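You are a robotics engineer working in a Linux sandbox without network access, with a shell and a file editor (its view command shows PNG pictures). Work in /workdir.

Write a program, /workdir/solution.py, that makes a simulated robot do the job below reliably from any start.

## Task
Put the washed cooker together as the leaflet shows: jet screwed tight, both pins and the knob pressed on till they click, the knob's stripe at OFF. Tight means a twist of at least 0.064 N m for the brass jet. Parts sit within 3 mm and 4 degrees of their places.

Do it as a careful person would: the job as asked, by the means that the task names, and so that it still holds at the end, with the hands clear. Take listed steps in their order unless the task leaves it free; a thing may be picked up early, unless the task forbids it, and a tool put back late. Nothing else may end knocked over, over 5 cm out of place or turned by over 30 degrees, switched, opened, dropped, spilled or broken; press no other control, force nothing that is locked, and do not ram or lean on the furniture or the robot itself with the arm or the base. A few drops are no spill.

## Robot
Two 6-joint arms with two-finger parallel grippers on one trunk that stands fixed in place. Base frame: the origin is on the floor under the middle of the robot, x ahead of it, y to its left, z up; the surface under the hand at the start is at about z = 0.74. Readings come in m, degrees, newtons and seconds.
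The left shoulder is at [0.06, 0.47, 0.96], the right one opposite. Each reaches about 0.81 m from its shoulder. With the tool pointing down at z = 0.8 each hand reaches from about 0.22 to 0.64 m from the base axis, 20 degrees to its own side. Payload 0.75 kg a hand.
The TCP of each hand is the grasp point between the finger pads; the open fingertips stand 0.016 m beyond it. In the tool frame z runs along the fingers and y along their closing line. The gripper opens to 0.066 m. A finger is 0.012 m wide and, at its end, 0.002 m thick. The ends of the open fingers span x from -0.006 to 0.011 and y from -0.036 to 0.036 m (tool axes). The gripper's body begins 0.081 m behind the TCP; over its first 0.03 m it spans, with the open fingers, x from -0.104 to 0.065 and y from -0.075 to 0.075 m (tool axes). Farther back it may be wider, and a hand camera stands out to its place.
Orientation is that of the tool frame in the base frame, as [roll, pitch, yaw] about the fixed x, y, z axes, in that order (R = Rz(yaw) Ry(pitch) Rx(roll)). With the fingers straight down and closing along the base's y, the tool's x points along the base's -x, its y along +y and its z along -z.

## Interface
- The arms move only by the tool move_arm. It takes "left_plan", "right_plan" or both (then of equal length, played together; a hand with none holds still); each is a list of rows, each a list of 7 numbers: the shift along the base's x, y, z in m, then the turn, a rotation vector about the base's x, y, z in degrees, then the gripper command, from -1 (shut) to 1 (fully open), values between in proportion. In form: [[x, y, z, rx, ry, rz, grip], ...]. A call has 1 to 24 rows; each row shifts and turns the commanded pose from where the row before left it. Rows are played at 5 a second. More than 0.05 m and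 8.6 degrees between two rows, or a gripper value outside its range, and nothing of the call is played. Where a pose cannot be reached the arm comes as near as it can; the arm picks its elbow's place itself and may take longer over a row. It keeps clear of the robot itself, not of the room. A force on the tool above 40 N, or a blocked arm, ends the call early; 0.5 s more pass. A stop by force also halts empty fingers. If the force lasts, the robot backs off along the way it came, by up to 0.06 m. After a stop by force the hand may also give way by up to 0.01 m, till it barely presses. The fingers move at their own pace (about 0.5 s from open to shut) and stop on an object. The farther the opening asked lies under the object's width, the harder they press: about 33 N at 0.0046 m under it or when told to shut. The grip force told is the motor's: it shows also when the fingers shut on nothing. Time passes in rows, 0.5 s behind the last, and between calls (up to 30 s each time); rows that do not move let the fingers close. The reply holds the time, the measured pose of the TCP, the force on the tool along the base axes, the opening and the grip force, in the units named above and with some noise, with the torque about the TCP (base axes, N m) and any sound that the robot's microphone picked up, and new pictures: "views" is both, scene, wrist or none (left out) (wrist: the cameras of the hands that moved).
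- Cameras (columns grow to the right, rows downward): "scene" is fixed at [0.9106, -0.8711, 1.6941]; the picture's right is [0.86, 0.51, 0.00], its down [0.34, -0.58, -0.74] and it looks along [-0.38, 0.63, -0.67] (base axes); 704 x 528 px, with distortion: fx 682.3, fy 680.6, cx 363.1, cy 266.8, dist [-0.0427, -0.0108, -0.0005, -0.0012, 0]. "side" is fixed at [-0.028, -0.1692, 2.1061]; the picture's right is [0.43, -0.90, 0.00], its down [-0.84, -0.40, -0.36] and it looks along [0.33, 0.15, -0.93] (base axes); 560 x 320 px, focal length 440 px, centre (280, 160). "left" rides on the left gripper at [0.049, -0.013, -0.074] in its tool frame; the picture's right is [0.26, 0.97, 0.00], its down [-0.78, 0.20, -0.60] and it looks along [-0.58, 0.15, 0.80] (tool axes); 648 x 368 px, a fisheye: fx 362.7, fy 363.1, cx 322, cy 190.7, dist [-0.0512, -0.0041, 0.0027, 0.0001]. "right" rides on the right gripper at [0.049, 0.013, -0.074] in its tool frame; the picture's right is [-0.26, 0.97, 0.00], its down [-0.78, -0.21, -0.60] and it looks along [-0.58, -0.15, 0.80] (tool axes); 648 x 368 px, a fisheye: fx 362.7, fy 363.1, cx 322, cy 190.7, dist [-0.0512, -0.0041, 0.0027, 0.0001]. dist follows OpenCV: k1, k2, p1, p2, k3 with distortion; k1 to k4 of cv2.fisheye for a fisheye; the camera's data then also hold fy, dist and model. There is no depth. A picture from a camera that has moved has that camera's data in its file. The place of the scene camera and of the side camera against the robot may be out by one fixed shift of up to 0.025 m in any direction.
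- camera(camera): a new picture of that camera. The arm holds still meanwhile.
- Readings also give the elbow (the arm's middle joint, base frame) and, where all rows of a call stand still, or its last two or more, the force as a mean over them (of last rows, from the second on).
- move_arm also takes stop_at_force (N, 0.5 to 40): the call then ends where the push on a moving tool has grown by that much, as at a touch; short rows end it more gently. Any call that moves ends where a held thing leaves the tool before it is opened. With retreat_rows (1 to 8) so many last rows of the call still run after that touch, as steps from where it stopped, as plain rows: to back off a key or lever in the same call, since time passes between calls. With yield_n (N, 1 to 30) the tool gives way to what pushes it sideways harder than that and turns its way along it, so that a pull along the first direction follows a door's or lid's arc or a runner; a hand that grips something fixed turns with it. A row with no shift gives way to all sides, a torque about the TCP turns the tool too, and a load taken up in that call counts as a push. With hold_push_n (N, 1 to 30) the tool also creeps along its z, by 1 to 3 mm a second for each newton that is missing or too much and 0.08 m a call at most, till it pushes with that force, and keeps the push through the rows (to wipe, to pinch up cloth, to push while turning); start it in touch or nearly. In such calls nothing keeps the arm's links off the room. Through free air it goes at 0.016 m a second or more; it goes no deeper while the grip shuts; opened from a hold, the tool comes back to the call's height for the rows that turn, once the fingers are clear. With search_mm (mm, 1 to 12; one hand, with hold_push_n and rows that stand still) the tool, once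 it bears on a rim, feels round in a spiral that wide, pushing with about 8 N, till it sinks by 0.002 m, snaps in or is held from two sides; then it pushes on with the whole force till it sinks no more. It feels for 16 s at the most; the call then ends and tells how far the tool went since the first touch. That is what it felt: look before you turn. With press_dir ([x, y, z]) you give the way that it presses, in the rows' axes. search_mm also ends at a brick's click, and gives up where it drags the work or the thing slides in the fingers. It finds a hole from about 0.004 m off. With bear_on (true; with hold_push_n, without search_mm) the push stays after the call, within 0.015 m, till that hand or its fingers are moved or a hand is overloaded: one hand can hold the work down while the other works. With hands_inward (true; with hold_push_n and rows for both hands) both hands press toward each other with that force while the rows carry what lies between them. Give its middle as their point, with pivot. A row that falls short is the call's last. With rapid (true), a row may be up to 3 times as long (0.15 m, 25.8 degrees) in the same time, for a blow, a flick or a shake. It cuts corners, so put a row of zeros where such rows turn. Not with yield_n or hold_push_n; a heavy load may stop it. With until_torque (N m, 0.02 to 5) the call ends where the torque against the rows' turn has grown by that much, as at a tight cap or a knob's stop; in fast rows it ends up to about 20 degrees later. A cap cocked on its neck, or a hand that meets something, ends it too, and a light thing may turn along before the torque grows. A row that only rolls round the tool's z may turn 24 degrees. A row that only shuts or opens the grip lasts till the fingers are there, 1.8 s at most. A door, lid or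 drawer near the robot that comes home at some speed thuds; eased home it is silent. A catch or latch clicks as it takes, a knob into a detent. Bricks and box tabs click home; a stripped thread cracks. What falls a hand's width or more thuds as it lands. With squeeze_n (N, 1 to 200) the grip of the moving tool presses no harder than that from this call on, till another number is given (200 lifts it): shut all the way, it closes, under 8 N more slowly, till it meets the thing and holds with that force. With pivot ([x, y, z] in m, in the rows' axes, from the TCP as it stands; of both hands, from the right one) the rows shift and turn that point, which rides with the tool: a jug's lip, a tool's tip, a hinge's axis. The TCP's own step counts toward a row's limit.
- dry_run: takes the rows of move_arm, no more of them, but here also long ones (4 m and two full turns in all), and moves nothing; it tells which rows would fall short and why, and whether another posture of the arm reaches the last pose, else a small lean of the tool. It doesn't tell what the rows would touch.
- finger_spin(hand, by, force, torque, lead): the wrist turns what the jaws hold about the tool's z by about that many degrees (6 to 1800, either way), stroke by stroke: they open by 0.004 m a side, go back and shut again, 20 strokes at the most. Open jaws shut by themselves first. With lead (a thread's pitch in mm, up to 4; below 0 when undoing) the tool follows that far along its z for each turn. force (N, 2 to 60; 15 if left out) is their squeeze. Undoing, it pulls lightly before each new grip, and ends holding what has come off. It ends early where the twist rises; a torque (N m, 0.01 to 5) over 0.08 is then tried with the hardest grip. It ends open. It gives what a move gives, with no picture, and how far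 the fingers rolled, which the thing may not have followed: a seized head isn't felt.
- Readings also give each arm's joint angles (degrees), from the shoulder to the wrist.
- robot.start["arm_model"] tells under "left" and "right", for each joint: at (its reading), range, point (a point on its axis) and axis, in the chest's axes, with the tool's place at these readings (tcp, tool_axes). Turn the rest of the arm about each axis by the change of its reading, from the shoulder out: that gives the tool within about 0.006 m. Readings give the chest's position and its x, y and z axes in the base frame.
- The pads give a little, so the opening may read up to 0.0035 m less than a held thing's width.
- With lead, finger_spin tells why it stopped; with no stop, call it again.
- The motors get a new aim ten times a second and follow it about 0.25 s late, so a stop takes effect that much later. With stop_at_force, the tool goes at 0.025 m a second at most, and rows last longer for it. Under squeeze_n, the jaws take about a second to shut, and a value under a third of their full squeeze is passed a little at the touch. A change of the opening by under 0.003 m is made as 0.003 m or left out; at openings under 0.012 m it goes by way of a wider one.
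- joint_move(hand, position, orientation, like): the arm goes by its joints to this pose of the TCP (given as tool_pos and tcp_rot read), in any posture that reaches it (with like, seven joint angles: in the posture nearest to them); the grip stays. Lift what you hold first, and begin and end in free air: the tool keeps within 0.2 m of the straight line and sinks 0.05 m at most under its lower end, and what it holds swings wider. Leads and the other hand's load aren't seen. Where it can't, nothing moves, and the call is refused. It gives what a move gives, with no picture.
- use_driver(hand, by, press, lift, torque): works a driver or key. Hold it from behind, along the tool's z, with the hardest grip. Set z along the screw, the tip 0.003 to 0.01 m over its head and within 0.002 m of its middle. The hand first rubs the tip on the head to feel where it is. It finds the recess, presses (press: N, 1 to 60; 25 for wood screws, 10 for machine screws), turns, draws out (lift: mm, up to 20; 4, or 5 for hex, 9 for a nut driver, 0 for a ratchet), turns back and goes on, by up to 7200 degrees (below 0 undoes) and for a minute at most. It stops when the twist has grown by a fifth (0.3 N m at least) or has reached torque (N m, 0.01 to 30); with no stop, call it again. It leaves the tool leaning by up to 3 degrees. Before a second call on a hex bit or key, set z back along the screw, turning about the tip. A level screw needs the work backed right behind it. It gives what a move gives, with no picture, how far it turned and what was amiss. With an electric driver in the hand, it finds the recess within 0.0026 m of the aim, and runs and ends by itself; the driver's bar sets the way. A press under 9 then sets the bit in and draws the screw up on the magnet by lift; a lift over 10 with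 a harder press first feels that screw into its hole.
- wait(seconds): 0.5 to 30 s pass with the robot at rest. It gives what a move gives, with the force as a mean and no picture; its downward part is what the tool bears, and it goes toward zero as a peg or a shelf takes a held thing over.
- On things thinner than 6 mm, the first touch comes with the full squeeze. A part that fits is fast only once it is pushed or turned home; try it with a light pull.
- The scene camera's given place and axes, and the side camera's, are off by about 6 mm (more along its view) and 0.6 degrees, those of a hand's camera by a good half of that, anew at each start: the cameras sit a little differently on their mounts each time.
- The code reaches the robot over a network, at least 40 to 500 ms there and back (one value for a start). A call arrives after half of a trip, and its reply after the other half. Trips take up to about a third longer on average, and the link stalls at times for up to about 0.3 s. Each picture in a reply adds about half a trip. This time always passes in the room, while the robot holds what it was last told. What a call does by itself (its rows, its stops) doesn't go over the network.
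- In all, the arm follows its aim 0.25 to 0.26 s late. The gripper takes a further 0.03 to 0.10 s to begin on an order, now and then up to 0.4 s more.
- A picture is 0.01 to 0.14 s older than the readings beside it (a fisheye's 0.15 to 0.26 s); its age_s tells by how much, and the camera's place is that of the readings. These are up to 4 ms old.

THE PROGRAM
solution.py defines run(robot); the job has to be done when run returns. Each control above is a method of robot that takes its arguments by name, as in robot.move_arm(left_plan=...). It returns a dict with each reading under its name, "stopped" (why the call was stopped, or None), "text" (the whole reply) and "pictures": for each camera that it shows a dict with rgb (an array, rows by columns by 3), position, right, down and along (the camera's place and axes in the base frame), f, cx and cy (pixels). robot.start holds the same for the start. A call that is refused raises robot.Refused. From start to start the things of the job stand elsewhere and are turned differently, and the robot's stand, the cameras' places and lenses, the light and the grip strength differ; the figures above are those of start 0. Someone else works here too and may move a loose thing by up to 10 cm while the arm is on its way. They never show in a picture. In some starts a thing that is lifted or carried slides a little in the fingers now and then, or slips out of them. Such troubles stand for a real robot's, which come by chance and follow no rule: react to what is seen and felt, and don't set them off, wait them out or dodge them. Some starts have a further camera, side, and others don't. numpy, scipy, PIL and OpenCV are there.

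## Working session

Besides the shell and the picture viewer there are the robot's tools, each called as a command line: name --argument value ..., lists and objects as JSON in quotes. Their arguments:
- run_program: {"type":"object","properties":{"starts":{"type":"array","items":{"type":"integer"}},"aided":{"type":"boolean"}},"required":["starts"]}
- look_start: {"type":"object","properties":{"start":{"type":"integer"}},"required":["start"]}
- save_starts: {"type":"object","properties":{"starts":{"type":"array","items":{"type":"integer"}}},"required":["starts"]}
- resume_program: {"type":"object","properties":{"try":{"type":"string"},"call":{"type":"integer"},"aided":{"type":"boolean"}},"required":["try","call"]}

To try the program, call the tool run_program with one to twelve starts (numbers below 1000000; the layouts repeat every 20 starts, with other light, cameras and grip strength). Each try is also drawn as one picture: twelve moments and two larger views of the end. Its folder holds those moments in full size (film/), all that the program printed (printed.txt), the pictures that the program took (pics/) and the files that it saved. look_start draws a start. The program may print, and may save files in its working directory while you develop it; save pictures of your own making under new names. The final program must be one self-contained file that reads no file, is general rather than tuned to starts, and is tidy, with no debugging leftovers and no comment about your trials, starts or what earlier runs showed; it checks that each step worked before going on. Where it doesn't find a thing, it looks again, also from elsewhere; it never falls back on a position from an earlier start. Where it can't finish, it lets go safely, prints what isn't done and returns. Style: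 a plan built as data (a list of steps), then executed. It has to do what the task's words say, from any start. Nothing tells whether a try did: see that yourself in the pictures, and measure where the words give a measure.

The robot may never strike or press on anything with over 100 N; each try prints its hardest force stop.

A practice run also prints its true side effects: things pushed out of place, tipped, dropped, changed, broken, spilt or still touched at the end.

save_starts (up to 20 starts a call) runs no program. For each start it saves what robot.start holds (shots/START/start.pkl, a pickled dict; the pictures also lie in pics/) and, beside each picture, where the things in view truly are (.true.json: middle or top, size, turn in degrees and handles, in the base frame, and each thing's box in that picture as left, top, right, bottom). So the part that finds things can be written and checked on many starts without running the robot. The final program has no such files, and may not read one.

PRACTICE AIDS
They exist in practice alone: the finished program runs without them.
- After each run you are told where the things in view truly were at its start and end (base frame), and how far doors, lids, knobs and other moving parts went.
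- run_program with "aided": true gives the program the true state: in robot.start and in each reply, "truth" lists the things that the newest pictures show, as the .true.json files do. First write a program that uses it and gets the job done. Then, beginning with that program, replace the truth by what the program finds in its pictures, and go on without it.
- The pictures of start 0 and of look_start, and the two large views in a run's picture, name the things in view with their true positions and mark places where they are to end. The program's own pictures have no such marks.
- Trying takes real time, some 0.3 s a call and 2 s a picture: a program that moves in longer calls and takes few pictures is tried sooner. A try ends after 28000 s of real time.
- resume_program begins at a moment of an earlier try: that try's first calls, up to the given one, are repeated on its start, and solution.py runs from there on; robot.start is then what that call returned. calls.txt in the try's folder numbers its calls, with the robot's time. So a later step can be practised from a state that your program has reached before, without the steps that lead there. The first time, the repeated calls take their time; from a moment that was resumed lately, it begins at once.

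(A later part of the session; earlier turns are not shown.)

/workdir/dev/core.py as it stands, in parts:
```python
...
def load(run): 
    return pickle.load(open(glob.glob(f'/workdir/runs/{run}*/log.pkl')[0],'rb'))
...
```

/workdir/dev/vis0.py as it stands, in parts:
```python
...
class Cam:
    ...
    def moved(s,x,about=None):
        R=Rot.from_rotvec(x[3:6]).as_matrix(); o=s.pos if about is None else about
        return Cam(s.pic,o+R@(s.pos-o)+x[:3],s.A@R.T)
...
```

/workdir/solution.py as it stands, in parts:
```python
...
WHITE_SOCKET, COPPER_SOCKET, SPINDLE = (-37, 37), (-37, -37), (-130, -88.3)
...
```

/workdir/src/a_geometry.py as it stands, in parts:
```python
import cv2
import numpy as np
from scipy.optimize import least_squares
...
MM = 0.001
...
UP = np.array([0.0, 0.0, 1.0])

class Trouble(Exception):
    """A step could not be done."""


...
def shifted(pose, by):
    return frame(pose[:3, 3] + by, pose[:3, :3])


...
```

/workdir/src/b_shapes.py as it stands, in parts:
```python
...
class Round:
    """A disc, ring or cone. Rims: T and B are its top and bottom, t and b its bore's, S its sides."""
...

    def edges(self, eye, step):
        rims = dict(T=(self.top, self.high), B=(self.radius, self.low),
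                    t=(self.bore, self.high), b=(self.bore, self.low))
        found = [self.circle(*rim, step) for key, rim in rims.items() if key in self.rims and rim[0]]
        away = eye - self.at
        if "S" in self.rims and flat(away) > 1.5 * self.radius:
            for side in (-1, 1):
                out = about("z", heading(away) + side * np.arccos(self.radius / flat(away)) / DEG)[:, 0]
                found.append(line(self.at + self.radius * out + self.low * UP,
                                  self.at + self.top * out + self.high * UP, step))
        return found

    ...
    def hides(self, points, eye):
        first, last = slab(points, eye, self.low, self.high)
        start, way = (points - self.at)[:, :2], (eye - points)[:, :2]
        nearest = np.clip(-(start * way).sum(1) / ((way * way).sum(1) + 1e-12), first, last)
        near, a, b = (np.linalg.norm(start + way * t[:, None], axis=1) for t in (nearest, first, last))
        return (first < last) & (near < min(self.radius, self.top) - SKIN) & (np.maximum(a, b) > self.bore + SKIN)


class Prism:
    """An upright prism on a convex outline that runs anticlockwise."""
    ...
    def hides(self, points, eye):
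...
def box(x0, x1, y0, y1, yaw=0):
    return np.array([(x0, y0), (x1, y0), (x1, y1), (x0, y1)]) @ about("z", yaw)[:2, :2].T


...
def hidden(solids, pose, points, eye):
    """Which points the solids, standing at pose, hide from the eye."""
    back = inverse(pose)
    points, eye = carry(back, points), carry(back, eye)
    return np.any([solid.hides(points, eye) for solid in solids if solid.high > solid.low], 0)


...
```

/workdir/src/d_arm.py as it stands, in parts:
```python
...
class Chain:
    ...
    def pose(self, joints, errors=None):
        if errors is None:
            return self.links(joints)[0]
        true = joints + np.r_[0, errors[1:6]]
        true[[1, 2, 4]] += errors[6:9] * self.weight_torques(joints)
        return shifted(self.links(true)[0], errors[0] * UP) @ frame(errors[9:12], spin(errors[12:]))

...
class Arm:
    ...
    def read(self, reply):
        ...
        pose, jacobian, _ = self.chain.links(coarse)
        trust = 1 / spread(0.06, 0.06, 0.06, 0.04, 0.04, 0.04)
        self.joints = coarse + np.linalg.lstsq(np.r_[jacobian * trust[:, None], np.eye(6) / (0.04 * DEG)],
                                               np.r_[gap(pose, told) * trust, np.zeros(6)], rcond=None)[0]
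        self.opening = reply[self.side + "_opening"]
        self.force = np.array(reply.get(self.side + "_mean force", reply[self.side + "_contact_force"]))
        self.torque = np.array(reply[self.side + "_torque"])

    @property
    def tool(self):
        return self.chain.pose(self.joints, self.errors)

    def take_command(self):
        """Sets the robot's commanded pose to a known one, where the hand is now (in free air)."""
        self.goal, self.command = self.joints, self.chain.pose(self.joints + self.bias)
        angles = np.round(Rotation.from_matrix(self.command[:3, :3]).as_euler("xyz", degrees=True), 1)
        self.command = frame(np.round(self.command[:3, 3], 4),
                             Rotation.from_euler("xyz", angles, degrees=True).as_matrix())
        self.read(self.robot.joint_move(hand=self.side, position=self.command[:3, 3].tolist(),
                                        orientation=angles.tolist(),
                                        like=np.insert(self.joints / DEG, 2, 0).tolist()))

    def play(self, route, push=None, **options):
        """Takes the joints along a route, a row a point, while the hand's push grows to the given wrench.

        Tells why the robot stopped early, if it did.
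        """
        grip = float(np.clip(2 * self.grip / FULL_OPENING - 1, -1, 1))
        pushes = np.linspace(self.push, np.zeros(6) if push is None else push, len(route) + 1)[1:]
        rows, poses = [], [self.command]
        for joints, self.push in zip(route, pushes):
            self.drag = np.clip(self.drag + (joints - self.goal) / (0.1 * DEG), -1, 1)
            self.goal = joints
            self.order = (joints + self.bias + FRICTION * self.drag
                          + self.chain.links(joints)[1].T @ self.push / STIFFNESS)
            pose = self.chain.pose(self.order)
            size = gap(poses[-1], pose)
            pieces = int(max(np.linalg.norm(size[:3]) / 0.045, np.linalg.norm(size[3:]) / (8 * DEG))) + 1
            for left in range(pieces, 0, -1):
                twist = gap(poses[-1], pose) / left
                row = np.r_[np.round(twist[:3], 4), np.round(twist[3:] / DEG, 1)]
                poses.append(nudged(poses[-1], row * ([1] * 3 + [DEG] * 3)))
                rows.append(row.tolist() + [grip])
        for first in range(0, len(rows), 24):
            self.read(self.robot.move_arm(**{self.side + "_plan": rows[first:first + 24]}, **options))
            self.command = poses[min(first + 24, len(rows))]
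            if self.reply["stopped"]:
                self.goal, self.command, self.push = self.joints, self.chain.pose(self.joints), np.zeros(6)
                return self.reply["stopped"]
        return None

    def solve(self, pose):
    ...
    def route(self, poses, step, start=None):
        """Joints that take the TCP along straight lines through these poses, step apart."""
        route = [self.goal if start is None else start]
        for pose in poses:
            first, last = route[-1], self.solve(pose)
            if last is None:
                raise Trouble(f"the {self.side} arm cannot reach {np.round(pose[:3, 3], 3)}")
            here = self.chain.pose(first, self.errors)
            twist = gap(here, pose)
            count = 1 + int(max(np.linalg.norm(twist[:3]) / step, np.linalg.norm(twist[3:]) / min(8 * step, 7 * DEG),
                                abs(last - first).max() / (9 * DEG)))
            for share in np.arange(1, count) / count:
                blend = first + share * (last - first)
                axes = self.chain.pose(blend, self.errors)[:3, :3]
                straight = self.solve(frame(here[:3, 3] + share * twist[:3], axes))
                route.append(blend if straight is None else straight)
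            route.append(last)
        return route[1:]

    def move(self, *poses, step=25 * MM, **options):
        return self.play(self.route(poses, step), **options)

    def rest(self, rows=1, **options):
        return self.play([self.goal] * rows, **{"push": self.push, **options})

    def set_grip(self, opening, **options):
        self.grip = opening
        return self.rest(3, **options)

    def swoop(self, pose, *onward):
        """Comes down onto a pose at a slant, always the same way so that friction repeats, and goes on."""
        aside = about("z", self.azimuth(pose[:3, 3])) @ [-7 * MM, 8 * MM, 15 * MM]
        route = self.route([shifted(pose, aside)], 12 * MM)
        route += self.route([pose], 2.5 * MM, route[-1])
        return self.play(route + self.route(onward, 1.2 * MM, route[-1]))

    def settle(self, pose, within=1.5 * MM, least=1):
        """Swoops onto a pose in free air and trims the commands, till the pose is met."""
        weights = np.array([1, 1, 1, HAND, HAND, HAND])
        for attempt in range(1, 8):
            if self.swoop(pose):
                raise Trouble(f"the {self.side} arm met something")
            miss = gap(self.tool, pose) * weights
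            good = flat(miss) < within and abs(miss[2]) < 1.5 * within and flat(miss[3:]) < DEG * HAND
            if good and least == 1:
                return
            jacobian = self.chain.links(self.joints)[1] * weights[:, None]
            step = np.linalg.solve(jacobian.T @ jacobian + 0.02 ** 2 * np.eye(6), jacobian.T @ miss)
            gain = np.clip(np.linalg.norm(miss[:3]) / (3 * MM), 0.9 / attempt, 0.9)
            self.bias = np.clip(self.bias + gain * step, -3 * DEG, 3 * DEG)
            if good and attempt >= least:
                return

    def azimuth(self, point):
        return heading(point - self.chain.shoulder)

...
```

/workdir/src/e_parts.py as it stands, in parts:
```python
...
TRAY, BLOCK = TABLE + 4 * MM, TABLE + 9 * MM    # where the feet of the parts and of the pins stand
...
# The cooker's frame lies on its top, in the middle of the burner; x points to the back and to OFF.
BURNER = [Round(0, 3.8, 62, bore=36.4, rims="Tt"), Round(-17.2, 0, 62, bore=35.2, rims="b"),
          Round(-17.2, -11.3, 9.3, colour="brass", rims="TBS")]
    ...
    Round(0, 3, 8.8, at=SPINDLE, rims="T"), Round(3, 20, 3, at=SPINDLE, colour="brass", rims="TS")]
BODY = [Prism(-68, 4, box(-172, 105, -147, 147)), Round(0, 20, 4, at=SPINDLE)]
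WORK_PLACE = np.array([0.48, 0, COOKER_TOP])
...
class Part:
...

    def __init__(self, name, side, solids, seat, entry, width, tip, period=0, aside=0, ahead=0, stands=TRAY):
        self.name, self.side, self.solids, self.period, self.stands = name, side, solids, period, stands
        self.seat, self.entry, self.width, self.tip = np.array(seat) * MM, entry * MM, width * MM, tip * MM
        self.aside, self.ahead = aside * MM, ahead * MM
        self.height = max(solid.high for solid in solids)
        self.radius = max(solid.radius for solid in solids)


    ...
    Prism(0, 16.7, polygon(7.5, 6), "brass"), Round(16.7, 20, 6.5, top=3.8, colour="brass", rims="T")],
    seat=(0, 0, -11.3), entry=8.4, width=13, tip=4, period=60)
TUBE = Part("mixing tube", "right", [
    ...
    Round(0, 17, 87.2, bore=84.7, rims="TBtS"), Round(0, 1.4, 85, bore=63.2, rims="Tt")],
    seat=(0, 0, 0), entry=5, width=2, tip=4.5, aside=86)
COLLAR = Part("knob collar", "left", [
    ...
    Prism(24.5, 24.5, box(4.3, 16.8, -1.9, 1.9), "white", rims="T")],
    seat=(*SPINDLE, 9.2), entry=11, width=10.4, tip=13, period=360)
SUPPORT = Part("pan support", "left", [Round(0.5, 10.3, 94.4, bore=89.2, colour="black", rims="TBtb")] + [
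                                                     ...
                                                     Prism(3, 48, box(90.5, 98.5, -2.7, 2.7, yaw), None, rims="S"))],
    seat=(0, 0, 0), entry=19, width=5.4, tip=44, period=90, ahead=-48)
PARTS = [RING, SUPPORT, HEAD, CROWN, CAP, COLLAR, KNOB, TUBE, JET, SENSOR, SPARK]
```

View /workdir/tmp/a.png

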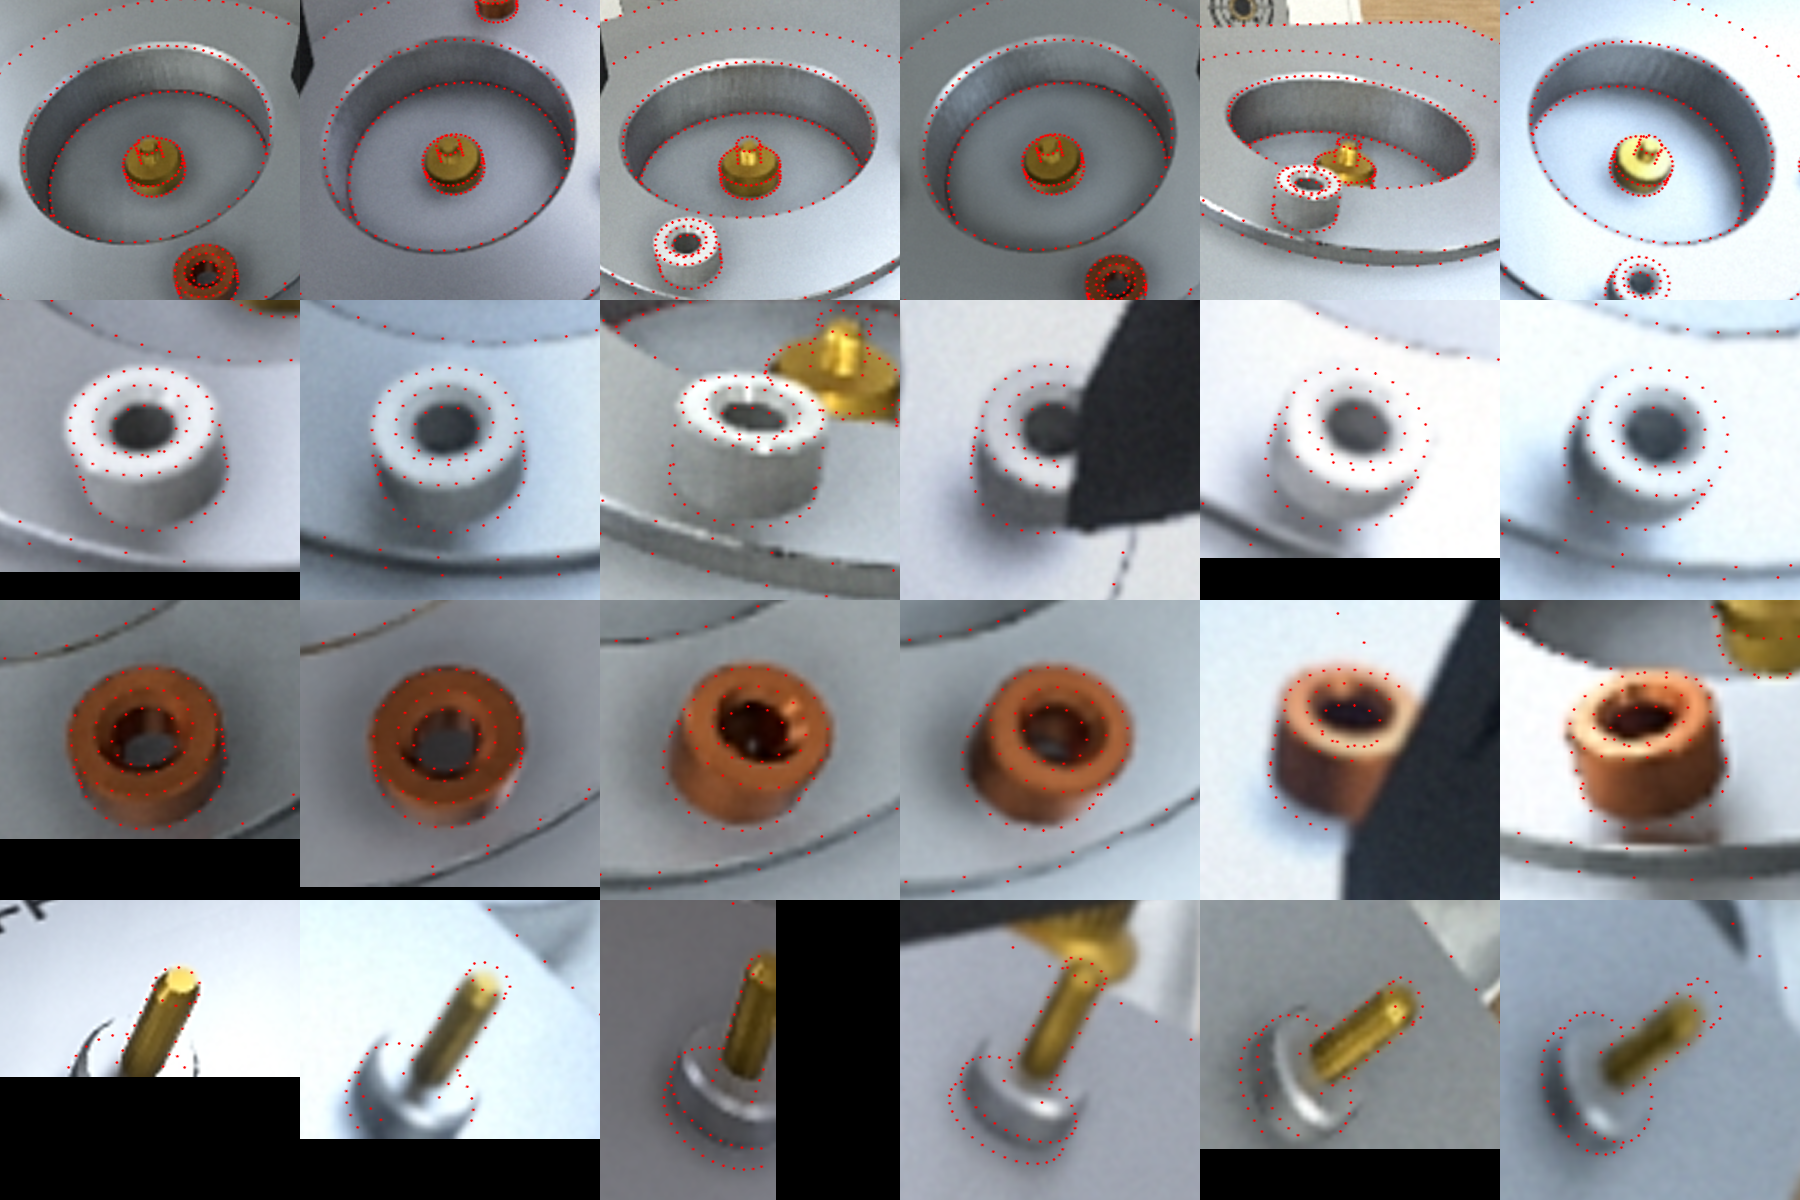

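```bash
cd /workdir/dev; cat > models.py <<'E'
M['cooker']=[Round(0, 3.8, 62.1, bore=36.3, rims="TtB"), Round(-17.2, 2.6, 62, bore=35.15, rims="bt"),
  Round(-17.1, -11.4, 9.05, colour="brass", rims="TBS"),Round(-11.4,-3.6,2.5,rims='S'),
    Prism(0, 0, box(-171.7, 104.3, -138, 138), rims="T")]+[s for at in (WHITE_SOCKET,COPPER_SOCKET) for s in (
    Round(4, 11.3, 6.8, bore=2.8, at=at, rims="BtS"),Round(11.3, 12.1, 6.8, bore=3.8, at=at, rims="T"))]+[
    Round(0, 3.8, 8, at=SPINDLE, rims="TB"), Round(3.8, 18.5, 3, at=SPINDLE, colour="brass", rims="S"),Round(18.5,20,3,top=2,at=SPINDLE,rims='T')]
E
python3 cookfit.py
```

```text
views 66 share 0.6456582822098839
  0T r 62.1->62.17 z 3.8->3.60 at 0.16 0.04 n 4398 w 0.53 match 0.44 mad 0.44
  0B r 62.1->62.07 z 0.0->0.18 at -0.07 0.01 n 1851 w 0.93 match 0.72 mad 0.47
  0t r 36.3->36.13 z 3.8->2.71 at -0.11 -0.05 n 4728 w 0.97 match 0.74 mad 0.42
  1t r 35.1->35.88 z 2.6->2.85 at 0.05 -0.04 n 4719 w 0.92 match 0.76 mad 0.37
  1b r 35.1->35.13 z -17.2->-17.32 at 0.14 0.05 n 2336 w 0.96 match 0.86 mad 0.29
  2T r 9.1->9.10 z -11.4->-11.43 at 0.04 -0.07 n 3547 w 0.96 match 0.79 mad 0.33
  2B r 9.1->8.82 z -17.1->-16.98 at 0.05 -0.08 n 1903 w 0.99 match 0.85 mad 0.33
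  5B r 6.8->6.70 z 4.0->4.77 at -36.99 37.08 n 1622 w 0.80 match 0.67 mad 0.33
  5t r 2.8->2.68 z 11.3->11.49 at -37.02 37.01 n 1065 w 1.00 match 0.90 mad 0.33
  6T r 6.8->6.98 z 12.1->12.19 at -37.00 37.01 n 2664 w 0.83 match 0.74 mad 0.30
  7B r 6.8->6.46 z 4.0->4.89 at -36.99 -37.15 n 1570 w 0.99 match 0.87 mad 0.36
  7t r 2.8->2.72 z 11.3->11.45 at -36.97 -37.04 n 1095 w 0.99 match 0.78 mad 0.49
  8T r 6.8->6.88 z 12.1->11.83 at -36.96 -37.05 n 2639 w 0.92 match 0.78 mad 0.36
  9T r 8.0->8.13 z 3.8->4.50 at -129.94 -88.38 n 1047 w 0.80 match 0.60 mad 0.57
  9B r 8.0->8.21 z 0.0->0.55 at -130.01 -88.43 n 677 w 0.96 match 0.79 mad 0.37
  11T r 2.0->1.84 z 20.0->19.67 at -129.86 -88.36 n 284 w 0.88 match 0.60 mad 0.66
```

```bash
cd /workdir/runs; grep -E "^[0-9]+ [0-9]+ " 020_start0/log.txt | cut -c1-200 | tail -24; echo; grep -E "^[0-9]+ [0-9]+ " 021_start0/log.txt | cut -c1-230; sed -n '/^def run/,$p' 021_start0/solution.py
```

```text
0 112 back [ 1.8 -1.5  0.4] open [14.  13.9 14. ] T [ 3. 10.] [9.5, 9.5] turned -59.0 [0.803, 0.823] miss [ 0.8  0.   0.6  0.8  0.1 -0. ]
1 116 back [ 2.  -1.9  0. ] open [14.1 14.  14. ] T [1. 8.] [9.6, 9.1] turned -61.0 [0.803, 0.823] miss [ 0.9 -0.  -0.3  0.4 -0.  -0. ]
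2 120 back [ 1.5 -0.4  0.1] open [14.  13.9 13.9] T [ 8. 12.] [8.4, 8.9] turned -62.0 [0.802, 0.822] miss [ 1.8  0.3  0.9  0.8 -0.3 -0.1]
3 124 back [ 1.4 -1.4 -0.1] open [14. 14. 14.] T [9. 5.] [8.8, 9.2] turned -61.0 [0.802, 0.822] miss [ 0.8 -0.2 -0.9  0.5 -0.2  0. ]
4 128 back [ 0.7 -1.1  1.7] open [14. 14. 14.] T [5. 7.] [9.2, 9.1] turned -59.0 [0.802, 0.822] miss [ 1.1  0.   1.1  0.5 -0.2 -0.1]
5 132 back [ 1.4 -1.7  0.6] open [14. 14. 14.] T [5. 8.] [9.3, 9.4] turned -61.0 [0.802, 0.822] miss [ 0.9  0.1  0.5  0.5  0.1 -0.1]
6 136 back [ 1.3 -1.4  1. ] open [14. 14. 14.] T [ 5. 10.] [8.4, 8.8] turned -62.0 [0.802, 0.822] miss [ 0.9  0.1  0.   0.5  0.  -0.2]
7 140 back [ 1.7 -1.9  0.1] open [13.9 13.9 13.9] T [5. 9.] [8.9, 9.1] turned -58.0 [0.802, 0.822] miss [ 1.4  0.3  1.   0.7 -0.1 -0.1]
8 144 back [-0.3 -0.7  0.8] open [14. 14. 14.] T [ 6. 14.] [8.9, 8.5] turned -62.0 [0.801, 0.821] miss [ 0.8  0.1  0.4  0.6 -0.1 -0. ]
9 148 back [ 0.7 -1.2  0.5] open [14. 14. 14.] T [ 4. 11.] [9.1, 9.3] turned -60.0 [0.801, 0.821] miss [ 1.   0.1  0.   0.5 -0.1 -0. ]
10 152 back [ 1.3 -0.6 -0.2] open [13.9 13.9 13.9] T [ 0. 11.] [8.4, 8.5] turned -58.0 [0.801, 0.821] miss [ 1.9  0.4  0.3  0.9 -0.4  0.1]
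11 156 back [ 0.8 -1.1  0.2] open [14. 14. 14.] T [4. 8.] [9.3, 9.7] turned -63.0 [0.801, 0.821] miss [ 1.   0.1 -0.4  0.4 -0.1 -0. ]

0 162 sq 10 back [ 1.5 -1.4 -0.4] open [14. 14. 14.] T [6. 9.] turned [-31.0, -60.0] lag [-0. -0.] [0.801, 0.821] 0.811
1 166 sq 10 back [ 2.5 -1.1  0.9] open [13.7 13.7 12.6] T [0. 9.] turned [-27.0, -48.0] lag [-0.2 -0.2] [0.801, 0.821] 0.811
2 170 sq 10 back [ 1.7 -1.9  0.3] open [14.3 13.9 13.9] T [ 0. 13.] turned [-18.0, -42.0] lag [-0.1  0.1] [0.801, 0.821] 0.811
3 174 sq 10 back [ 2.1 -1.8  0.1] open [13.9 13.7 13.9] T [6. 8.] turned [-37.0, -65.0] lag [-0.2  0. ] [0.8, 0.82] 0.81
4 178 sq 10 back [ 1.1 -0.8 -0.2] open [14.  13.9 13.9] T [ 3. 11.] turned [-28.0, -57.0] lag [-0.3  0. ] [0.8, 0.82] 0.81
5 182 sq 10 back [ 1.1 -0.6  0.4] open [13.9 14.  14. ] T [ 6. 15.] turned [-26.0, -27.0] lag [-0.1 -0.1] [0.8, 0.82] 0.81
6 194 sq 10 back [ 1.3 -1.5  0.5] open [13.7 12.6 12.5 12.5 12.7 13.  13.4 13.9 14.  14.  13.9] T [-1. 13. 18. 12. 12. 13.  5.  8.  8.  9.] turned [0.0, -1.0, -5.0, -8.0, -10.0, -11.0, -11.0, -11.0, -11.0, -11.0] lag [-0.3 -0.   0
7 206 sq 10 back [ 2.  -1.9  0.3] open [13.9 13.9 13.9 12.9 12.7 13.  13.4 13.9 14.  14.  13.9] T [10.  9.  4.  7.  6. 14. 10.  9. 11. 10.] turned [0.0, 0.0, 0.0, 0.0, 0.0, 0.0, 0.0, 0.0, 0.0, 0.0] lag [ 0.   0.  -0.  -0.1  0.1 -0
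8 218 sq 15 back [ 1.3 -1.4 -0.2] open [13.9 13.9 13.6 12.6 12.5 12.6 13.2 13.3 13.6 13.9 13.9] T [ 5.  8.  7. 14. 14. 16. 18. 13. 17. 11.] turned [0.0, 0.0, 0.0, 0.0, -2.0, -3.0, -5.0, -5.0, -5.0, -5.0] lag [ 0.   0.1 -0.1  0.   
9 230 sq 22 back [-0.1 -1.4  0.1] open [13.7 13.6 13.4 13.2 12.2 12.3 12.7 13.2 13.4 13.7 13.7] T [ 8. 14. 10.  4. 21. 21. 14. 14. 14.  9.] turned [0.0, 0.0, 0.0, 0.0, 0.0, 0.0, 0.0, 0.0, 0.0, 0.0] lag [-0.  -0.  -0.1 -0.5  0.   0
10 242 sq 33 back [ 1.  -0.7  0.2] open [13.4 13.3 13.2 12.  11.9 12.  12.5 12.7 12.7 12.5 11.9] T [12. 12. -1. 16. 28. 28. 32. 26.  7.  7.] turned [0.0, 0.0, 3.0, 2.0, 0.0, -1.0, -1.0, -1.0, -1.0, -1.0] lag [-0.1 -0.1 -0.4 -0.2  
11 254 sq 33 back [ 1.5 -0.4 -0.3] open [13.3 13.2 12.2 11.6 11.8 11.8 12.  12.  11.8 11.6 11.3] T [ 3. -4.  5. 15. 18. 31. 29. 11. 17. 13.] turned [0.0, 2.0, 2.0, 2.0, 0.0, 0.0, 0.0, 0.0, 0.0, 0.0] lag [ 0.2 -0.  -0.   0.1 -0.1  
def run(robot):
    robot=Spy(robot)
    try:
        arms,X=restore(robot,'020','tight'); arm=arms['right']; lean=X['lean']
        seat=carry(arm.survey.cooker,JET.seat); az=arm.azimuth(seat)
        g=grasp_pose(JET,np.zeros(3),az,lean); axis=X['axis'][:3,3]-g[:3,3]
        def at(a): return grasp_pose(JET,axis,az+a,lean)
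        stuck=0
        for k in range(40):
            arm.grip=24*MM; arm.play([arm.goal]*2+arm.route([at(a) for a in np.linspace(-30,30,10)[1:]],25*MM)); y0=TRUTH['jet']['yaw']; m=mm(gap(at(30),arm.tool))[:3]
            if stuck==1: checkpoint(robot,arms,'tight',lean=lean,axis=axis)
            sq=[10,10,10,15,22,33,33][stuck]
            arm.grip=0; arm.rest(5,squeeze_n=sq); o=[arm.opening]; T=[]; Y=[]; R=[]
            for a in ((30,0) if not stuck else range(30,-30,-6)):
                arm.move(*[at(a-b) for b in ((6,12,18,24,30) if not stuck else (6,))]); o.append(arm.opening); T.append(arm.torque[2]*100); Y.append(wrap(TRUTH['jet']['yaw']-y0)); R.append(mm(gap(arm.chain.pose(arm.goal,arm.errors),arm.tool))[5])
            log(k,robot.n,'sq',sq,'back',m,'open',np.array(o)*1e3,'T',np.round(T),'turned',Y,'lag',np.array(R),TRUTH['jet']['foot_top_z'],TRUTH['jet']['centre'][2])
            if Y[-1]>-40 or stuck: stuck+=1; log(arm.reply['text'])
            if stuck==7: break
        arm.set_grip(24*MM); keep(arm.look(),'tight',arm)
    finally: dump()
```

```bash
cd /workdir && git init -q 2>/dev/null; cp -r src /workdir/tmp/src_old 2>/dev/null; python3 - <<'E'
import re
def sub(fn,a,b,n=1):
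    s=open(fn).read(); assert a in s,(fn,a); open(fn,'w').write(s.replace(a,b,n))
sub('src/a_geometry.py','''class Trouble(Exception):
    """A step could not be done."""
''','''class Setback(Exception):
    """An attempt at a step has failed."""
''')
sub('src/a_geometry.py','import cv2\n','import copy\n\nimport cv2\n')
sub('src/b_shapes.py','''    def edges(self, eye, step):
        rims = dict(''','''    def moved(self, by):
        twin = copy.copy(self)
        twin.at, twin.low, twin.high = self.at + by * [1, 1, 0], self.low + by[2], self.high + by[2]
        return twin

    def edges(self, eye, step):
        rims = dict(''')
sub('src/b_shapes.py','''    def edges(self, eye, step):
        found = []''','''    def moved(self, by):
        return Prism((self.low + by[2]) / MM, (self.high + by[2]) / MM, (self.corners + by)[:, :2] / MM, self.colour, self.rims)

    def edges(self, eye, step):
        found = []''')
sub('src/b_shapes.py','''    return np.any([solid.hides(points, eye) for solid in solids if solid.high > solid.low], 0)''',
'''    return np.any([solid.hides(points, eye) for solid in solids], 0)''')
s=open('src/e_parts.py').read()
a=s.index('BURNER = '); b=s.index('BODY = ')
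s=s[:a]+'''BURNER = [Round(0, 3.6, 62.1, bore=37, rims="TB"), Round(0, 2.8, 62, bore=36, rims="t"),
          Round(-17.3, 0, 62, bore=35.15, rims="b"), Round(-17.1, -11.4, 9, rims="TBS")]
COOKER = BURNER + [
    Prism(0, 0, box(-171.7, 104.3, -138, 138), rims="T"), Round(-11.4, -3.6, 2.5, rims="S"),
    Round(0.4, 4.3, 8.15, at=SPINDLE, rims="TB"), Round(4.3, 18.5, 3, at=SPINDLE, rims="S"),
    Round(18.5, 19.7, 3, top=1.9, at=SPINDLE, rims="T")] + [
    solid for at in (WHITE_SOCKET, COPPER_SOCKET) for solid in (Round(4.6, 11.45, 6.65, bore=2.7, at=at, rims="BtS"),
                                                                Round(11.45, 12, 6.9, bore=3.8, at=at, rims="T"))]
'''+s[b:]
s=s.replace("BODY = [Prism(-68, 4, box(-172, 105, -147, 147)), Round(0, 20, 4, at=SPINDLE)]","BODY = [Prism(-68, -18, box(-172, 105, -147, 147)), Round(-18, 0, 140, bore=36), Prism(-18, 0, box(-172, -40, -140, 140))]")
s=s.replace("period=0, aside=0, ahead=0, stands=TRAY):","period=0, turns=range(0, 360, 12), aside=0, ahead=0,\n                 stands=TRAY):")
s=s.replace("self.aside, self.ahead = aside * MM, ahead * MM","self.turns, self.aside, self.ahead = turns, aside * MM, ahead * MM")
s=s.replace("seat=(0, 0, -11.3), entry=8.4, width=13, tip=4, period=60)","seat=(0, 0, -9.5), entry=6.6, width=13, tip=4, period=60, turns=range(30, 360, 60))")
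s=s.replace("tip=13, period=360)","tip=13, period=360, turns=(0, 180))").replace("period=90, ahead=-48)","period=90, turns=(0, 90, 180, 270), ahead=-48)")
s=s.replace("seat=(0, 0, 0), entry=5, width=2,","seat=(0, 0, 0), entry=30, width=2,")
open('src/e_parts.py','w').write(s)

s=open('src/d_arm.py').read()
a=s.index('    def play(self'); b=s.index('        grip = float(')
s=s[:a]+'''    def play(self, route, push=None, **options):
        """Takes the joints along a route, a row a point, while the hand's push grows to the given wrench."""
'''+s[b:]
s=s.replace('''            if self.reply["stopped"]:
                self.goal, self.command, self.push = self.joints, self.chain.pose(self.joints), np.zeros(6)
                return self.reply["stopped"]
        return None
''','''            if self.reply["stopped"] or "out of reach" in self.reply["text"]:
                self.goal, self.command, self.push = self.joints, self.chain.pose(self.joints), np.zeros(6)
                raise Setback(self.reply["stopped"] or f"the {self.side} arm fell short")
''')
s=s.replace('raise Trouble(f"the {self.side} arm cannot reach','raise Setback(f"the {self.side} arm cannot reach')
s=s.replace('''    def move(self, *poses, step=25 * MM, **options):
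        return self.play(self.route(poses, step), **options)
''','''    def move(self, *poses, step=25 * MM, linger=0):
        route = self.route(poses, step)
        self.play(route + route[-1:] * linger)
''')
s=s.replace("        return self.play([self.goal] * rows","        self.play([self.goal] * rows").replace("        return self.rest(3, **options)","        self.rest(3, **options)")
s=s.replace("        return self.play(route + self.route(onward","        self.play(route + self.route(onward")
s=s.replace('''            if self.swoop(pose):
                raise Trouble(f"the {self.side} arm met something")
''','''            self.swoop(pose)
''')
s=s.replace('''    def azimuth(self, point):''','''    def sink(self, pose, beyond=0.0):
        """Comes straight down onto a pose, or beyond it, trimming the drift. Tells how high over it the hand stops."""
        trim, height = np.zeros(3), self.tool[2, 3] - pose[2, 3]
        for level in np.linspace(height, -beyond, 2 + int(abs(height + beyond) / (4 * MM)))[1:]:
            self.move(shifted(pose, level * UP + trim), step=1.5 * MM)
            miss = pose[:3, 3] + level * UP - self.tool[:3, 3]
            if miss[2] < -5 * MM:
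                break
            trim = np.clip(trim + 0.7 * miss * (abs(miss) > 0.6 * MM), -3 * MM, 3 * MM)
        return self.tool[2, 3] - pose[2, 3]

    def rise(self, height):
        self.move(shifted(self.aim, height * UP), step=6 * MM)

    def relax(self):
        """Stops pressing on what the hand touches."""
        self.goal, self.drag = self.joints, np.zeros(6)
        self.rest(2, push=None)

    def azimuth(self, point):''')
s=s.replace('''    def take_command(self):''','''    @property
    def aim(self):
        return self.chain.pose(self.goal, self.errors)

    def take_command(self):''')
open('src/d_arm.py','w').write(s)
E
grep -h -i "out of reach" runs/024_start0/*.txt | head -3; python3 - <<'E'
import pickle
for m in pickle.load(open('/workdir/runs/024_start0/moves.pkl','rb')):
    if 'reach' in m['text']: print(m['n'],[l for l in m['text'].split('\n') if 'reach' in l])
E
cat runs/027_start0/printed.txt | tail -5; ls runs/027_start0
```

```text
319 ["right hand out of reach, approached as far as the arm can: row 2 (row 2: the arm can't take that pose from this posture; short by 0.015 m and 4.0 degrees)"]
checkpoint knob call 567
checkpoint knobbed call 583
checkpoint supp call 602
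calls.txt
cp_knob.pkl
cp_knobbed.pkl
cp_supp.pkl
film
film.png
log.pkl
log.txt
moves.pkl
pics
printed.txt
solution.py
```

```bash
cd /workdir && ls -la src dev && wc -l src/*.py && cat dev/build.sh
```

```text
dev:
total 164
drwxr-xr-x  2 agent agent  4096 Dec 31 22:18 .
drwxr-xr-x 10 agent agent  4096 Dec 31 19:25 ..
-rw-r--r--  1 agent agent   682 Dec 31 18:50 b2.py
-rw-r--r--  1 agent agent  1852 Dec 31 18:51 b3.py
-rw-r--r--  1 agent agent  2642 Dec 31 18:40 base0.py
-rw-r--r--  1 agent agent  6766 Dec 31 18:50 bodyfit.py
-rwxr-xr-x  1 agent agent   219 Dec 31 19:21 build.sh
-rw-r--r--  1 agent agent  1158 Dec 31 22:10 col.py
-rw-r--r--  1 agent agent  2303 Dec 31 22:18 cookfit.py
-rw-r--r--  1 agent agent  1749 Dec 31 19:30 core.py
-rw-r--r--  1 agent agent   910 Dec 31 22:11 d1.py
-rw-r--r--  1 agent agent   917 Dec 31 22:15 d2.py
-rw-r--r--  1 agent agent  1029 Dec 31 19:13 fing.py
-rw-r--r--  1 agent agent  3369 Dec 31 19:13 fing2.py
-rw-r--r--  1 agent agent  1080 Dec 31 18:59 jx.py
-rw-r--r--  1 agent agent   542 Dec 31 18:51 kin0.py
-rw-r--r--  1 agent agent  1506 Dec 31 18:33 lay.py
-rw-r--r--  1 agent agent   556 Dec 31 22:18 models.py
-rw-r--r--  1 agent agent   632 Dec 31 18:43 mont.py
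-rw-r--r--  1 agent agent  1202 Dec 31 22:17 p1.py
-rw-r--r--  1 agent agent   546 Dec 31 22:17 p2.py
-rw-r--r--  1 agent agent   752 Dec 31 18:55 plot.py
-rw-r--r--  1 agent agent  3105 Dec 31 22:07 rimfit.py
-rw-r--r--  1 agent agent   223 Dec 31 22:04 s1.py
-rw-r--r--  1 agent agent   943 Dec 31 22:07 s2.py
-rw-r--r--  1 agent agent  3665 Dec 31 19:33 shapefit.py
-rw-r--r--  1 agent agent   888 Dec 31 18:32 sheet.py
-rw-r--r--  1 agent agent   664 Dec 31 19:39 show.py
-rw-r--r--  1 agent agent   511 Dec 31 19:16 t1.py
-rw-r--r--  1 agent agent   652 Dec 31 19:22 t2.py
-rw-r--r--  1 agent agent   704 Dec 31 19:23 t3.py
-rw-r--r--  1 agent agent  1228 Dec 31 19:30 t4.py
-rw-r--r--  1 agent agent   758 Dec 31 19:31 t5.py
-rw-r--r--  1 agent agent  1218 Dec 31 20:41 t6.py
-rw-r--r--  1 agent agent  2106 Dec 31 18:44 vis0.py
-rw-r--r--  1 agent agent 11424 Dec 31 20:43 x0.py
-rw-r--r--  1 agent agent   775 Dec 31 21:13 x1.py
-rw-r--r--  1 agent agent   893 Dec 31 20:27 z.py

src:
total 72
drwxr-xr-x  2 agent agent  4096 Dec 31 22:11 .
drwxr-xr-x 10 agent agent  4096 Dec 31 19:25 ..
-rw-r--r--  1 agent agent  2070 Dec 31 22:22 a_geometry.py
-rw-r--r--  1 agent agent  6218 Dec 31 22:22 b_shapes.py
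-rw-r--r--  1 agent agent 11064 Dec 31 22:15 c_view.py
-rw-r--r--  1 agent agent 13803 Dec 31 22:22 d_arm.py
-rw-r--r--  1 agent agent  5496 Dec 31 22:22 e_parts.py
-rw-r--r--  1 agent agent  4663 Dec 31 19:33 f_survey.py
-rw-r--r--  1 agent agent  2814 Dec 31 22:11 f_zfind.py
-rw-r--r--  1 agent agent  2232 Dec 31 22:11 g_work.py
   94 src/a_geometry.py
  132 src/b_shapes.py
  220 src/c_view.py
  255 src/d_arm.py
   82 src/e_parts.py
   92 src/f_survey.py
   48 src/f_zfind.py
   44 src/g_work.py
  967 total
#!/bin/bash
# build.sh [experiment file]: concatenates src/*.py (and the experiment, whose run() wins) into solution.py
cd /workdir; cat src/*.py $1 > solution.py; python3 -m py_compile solution.py && wc -l solution.py
```

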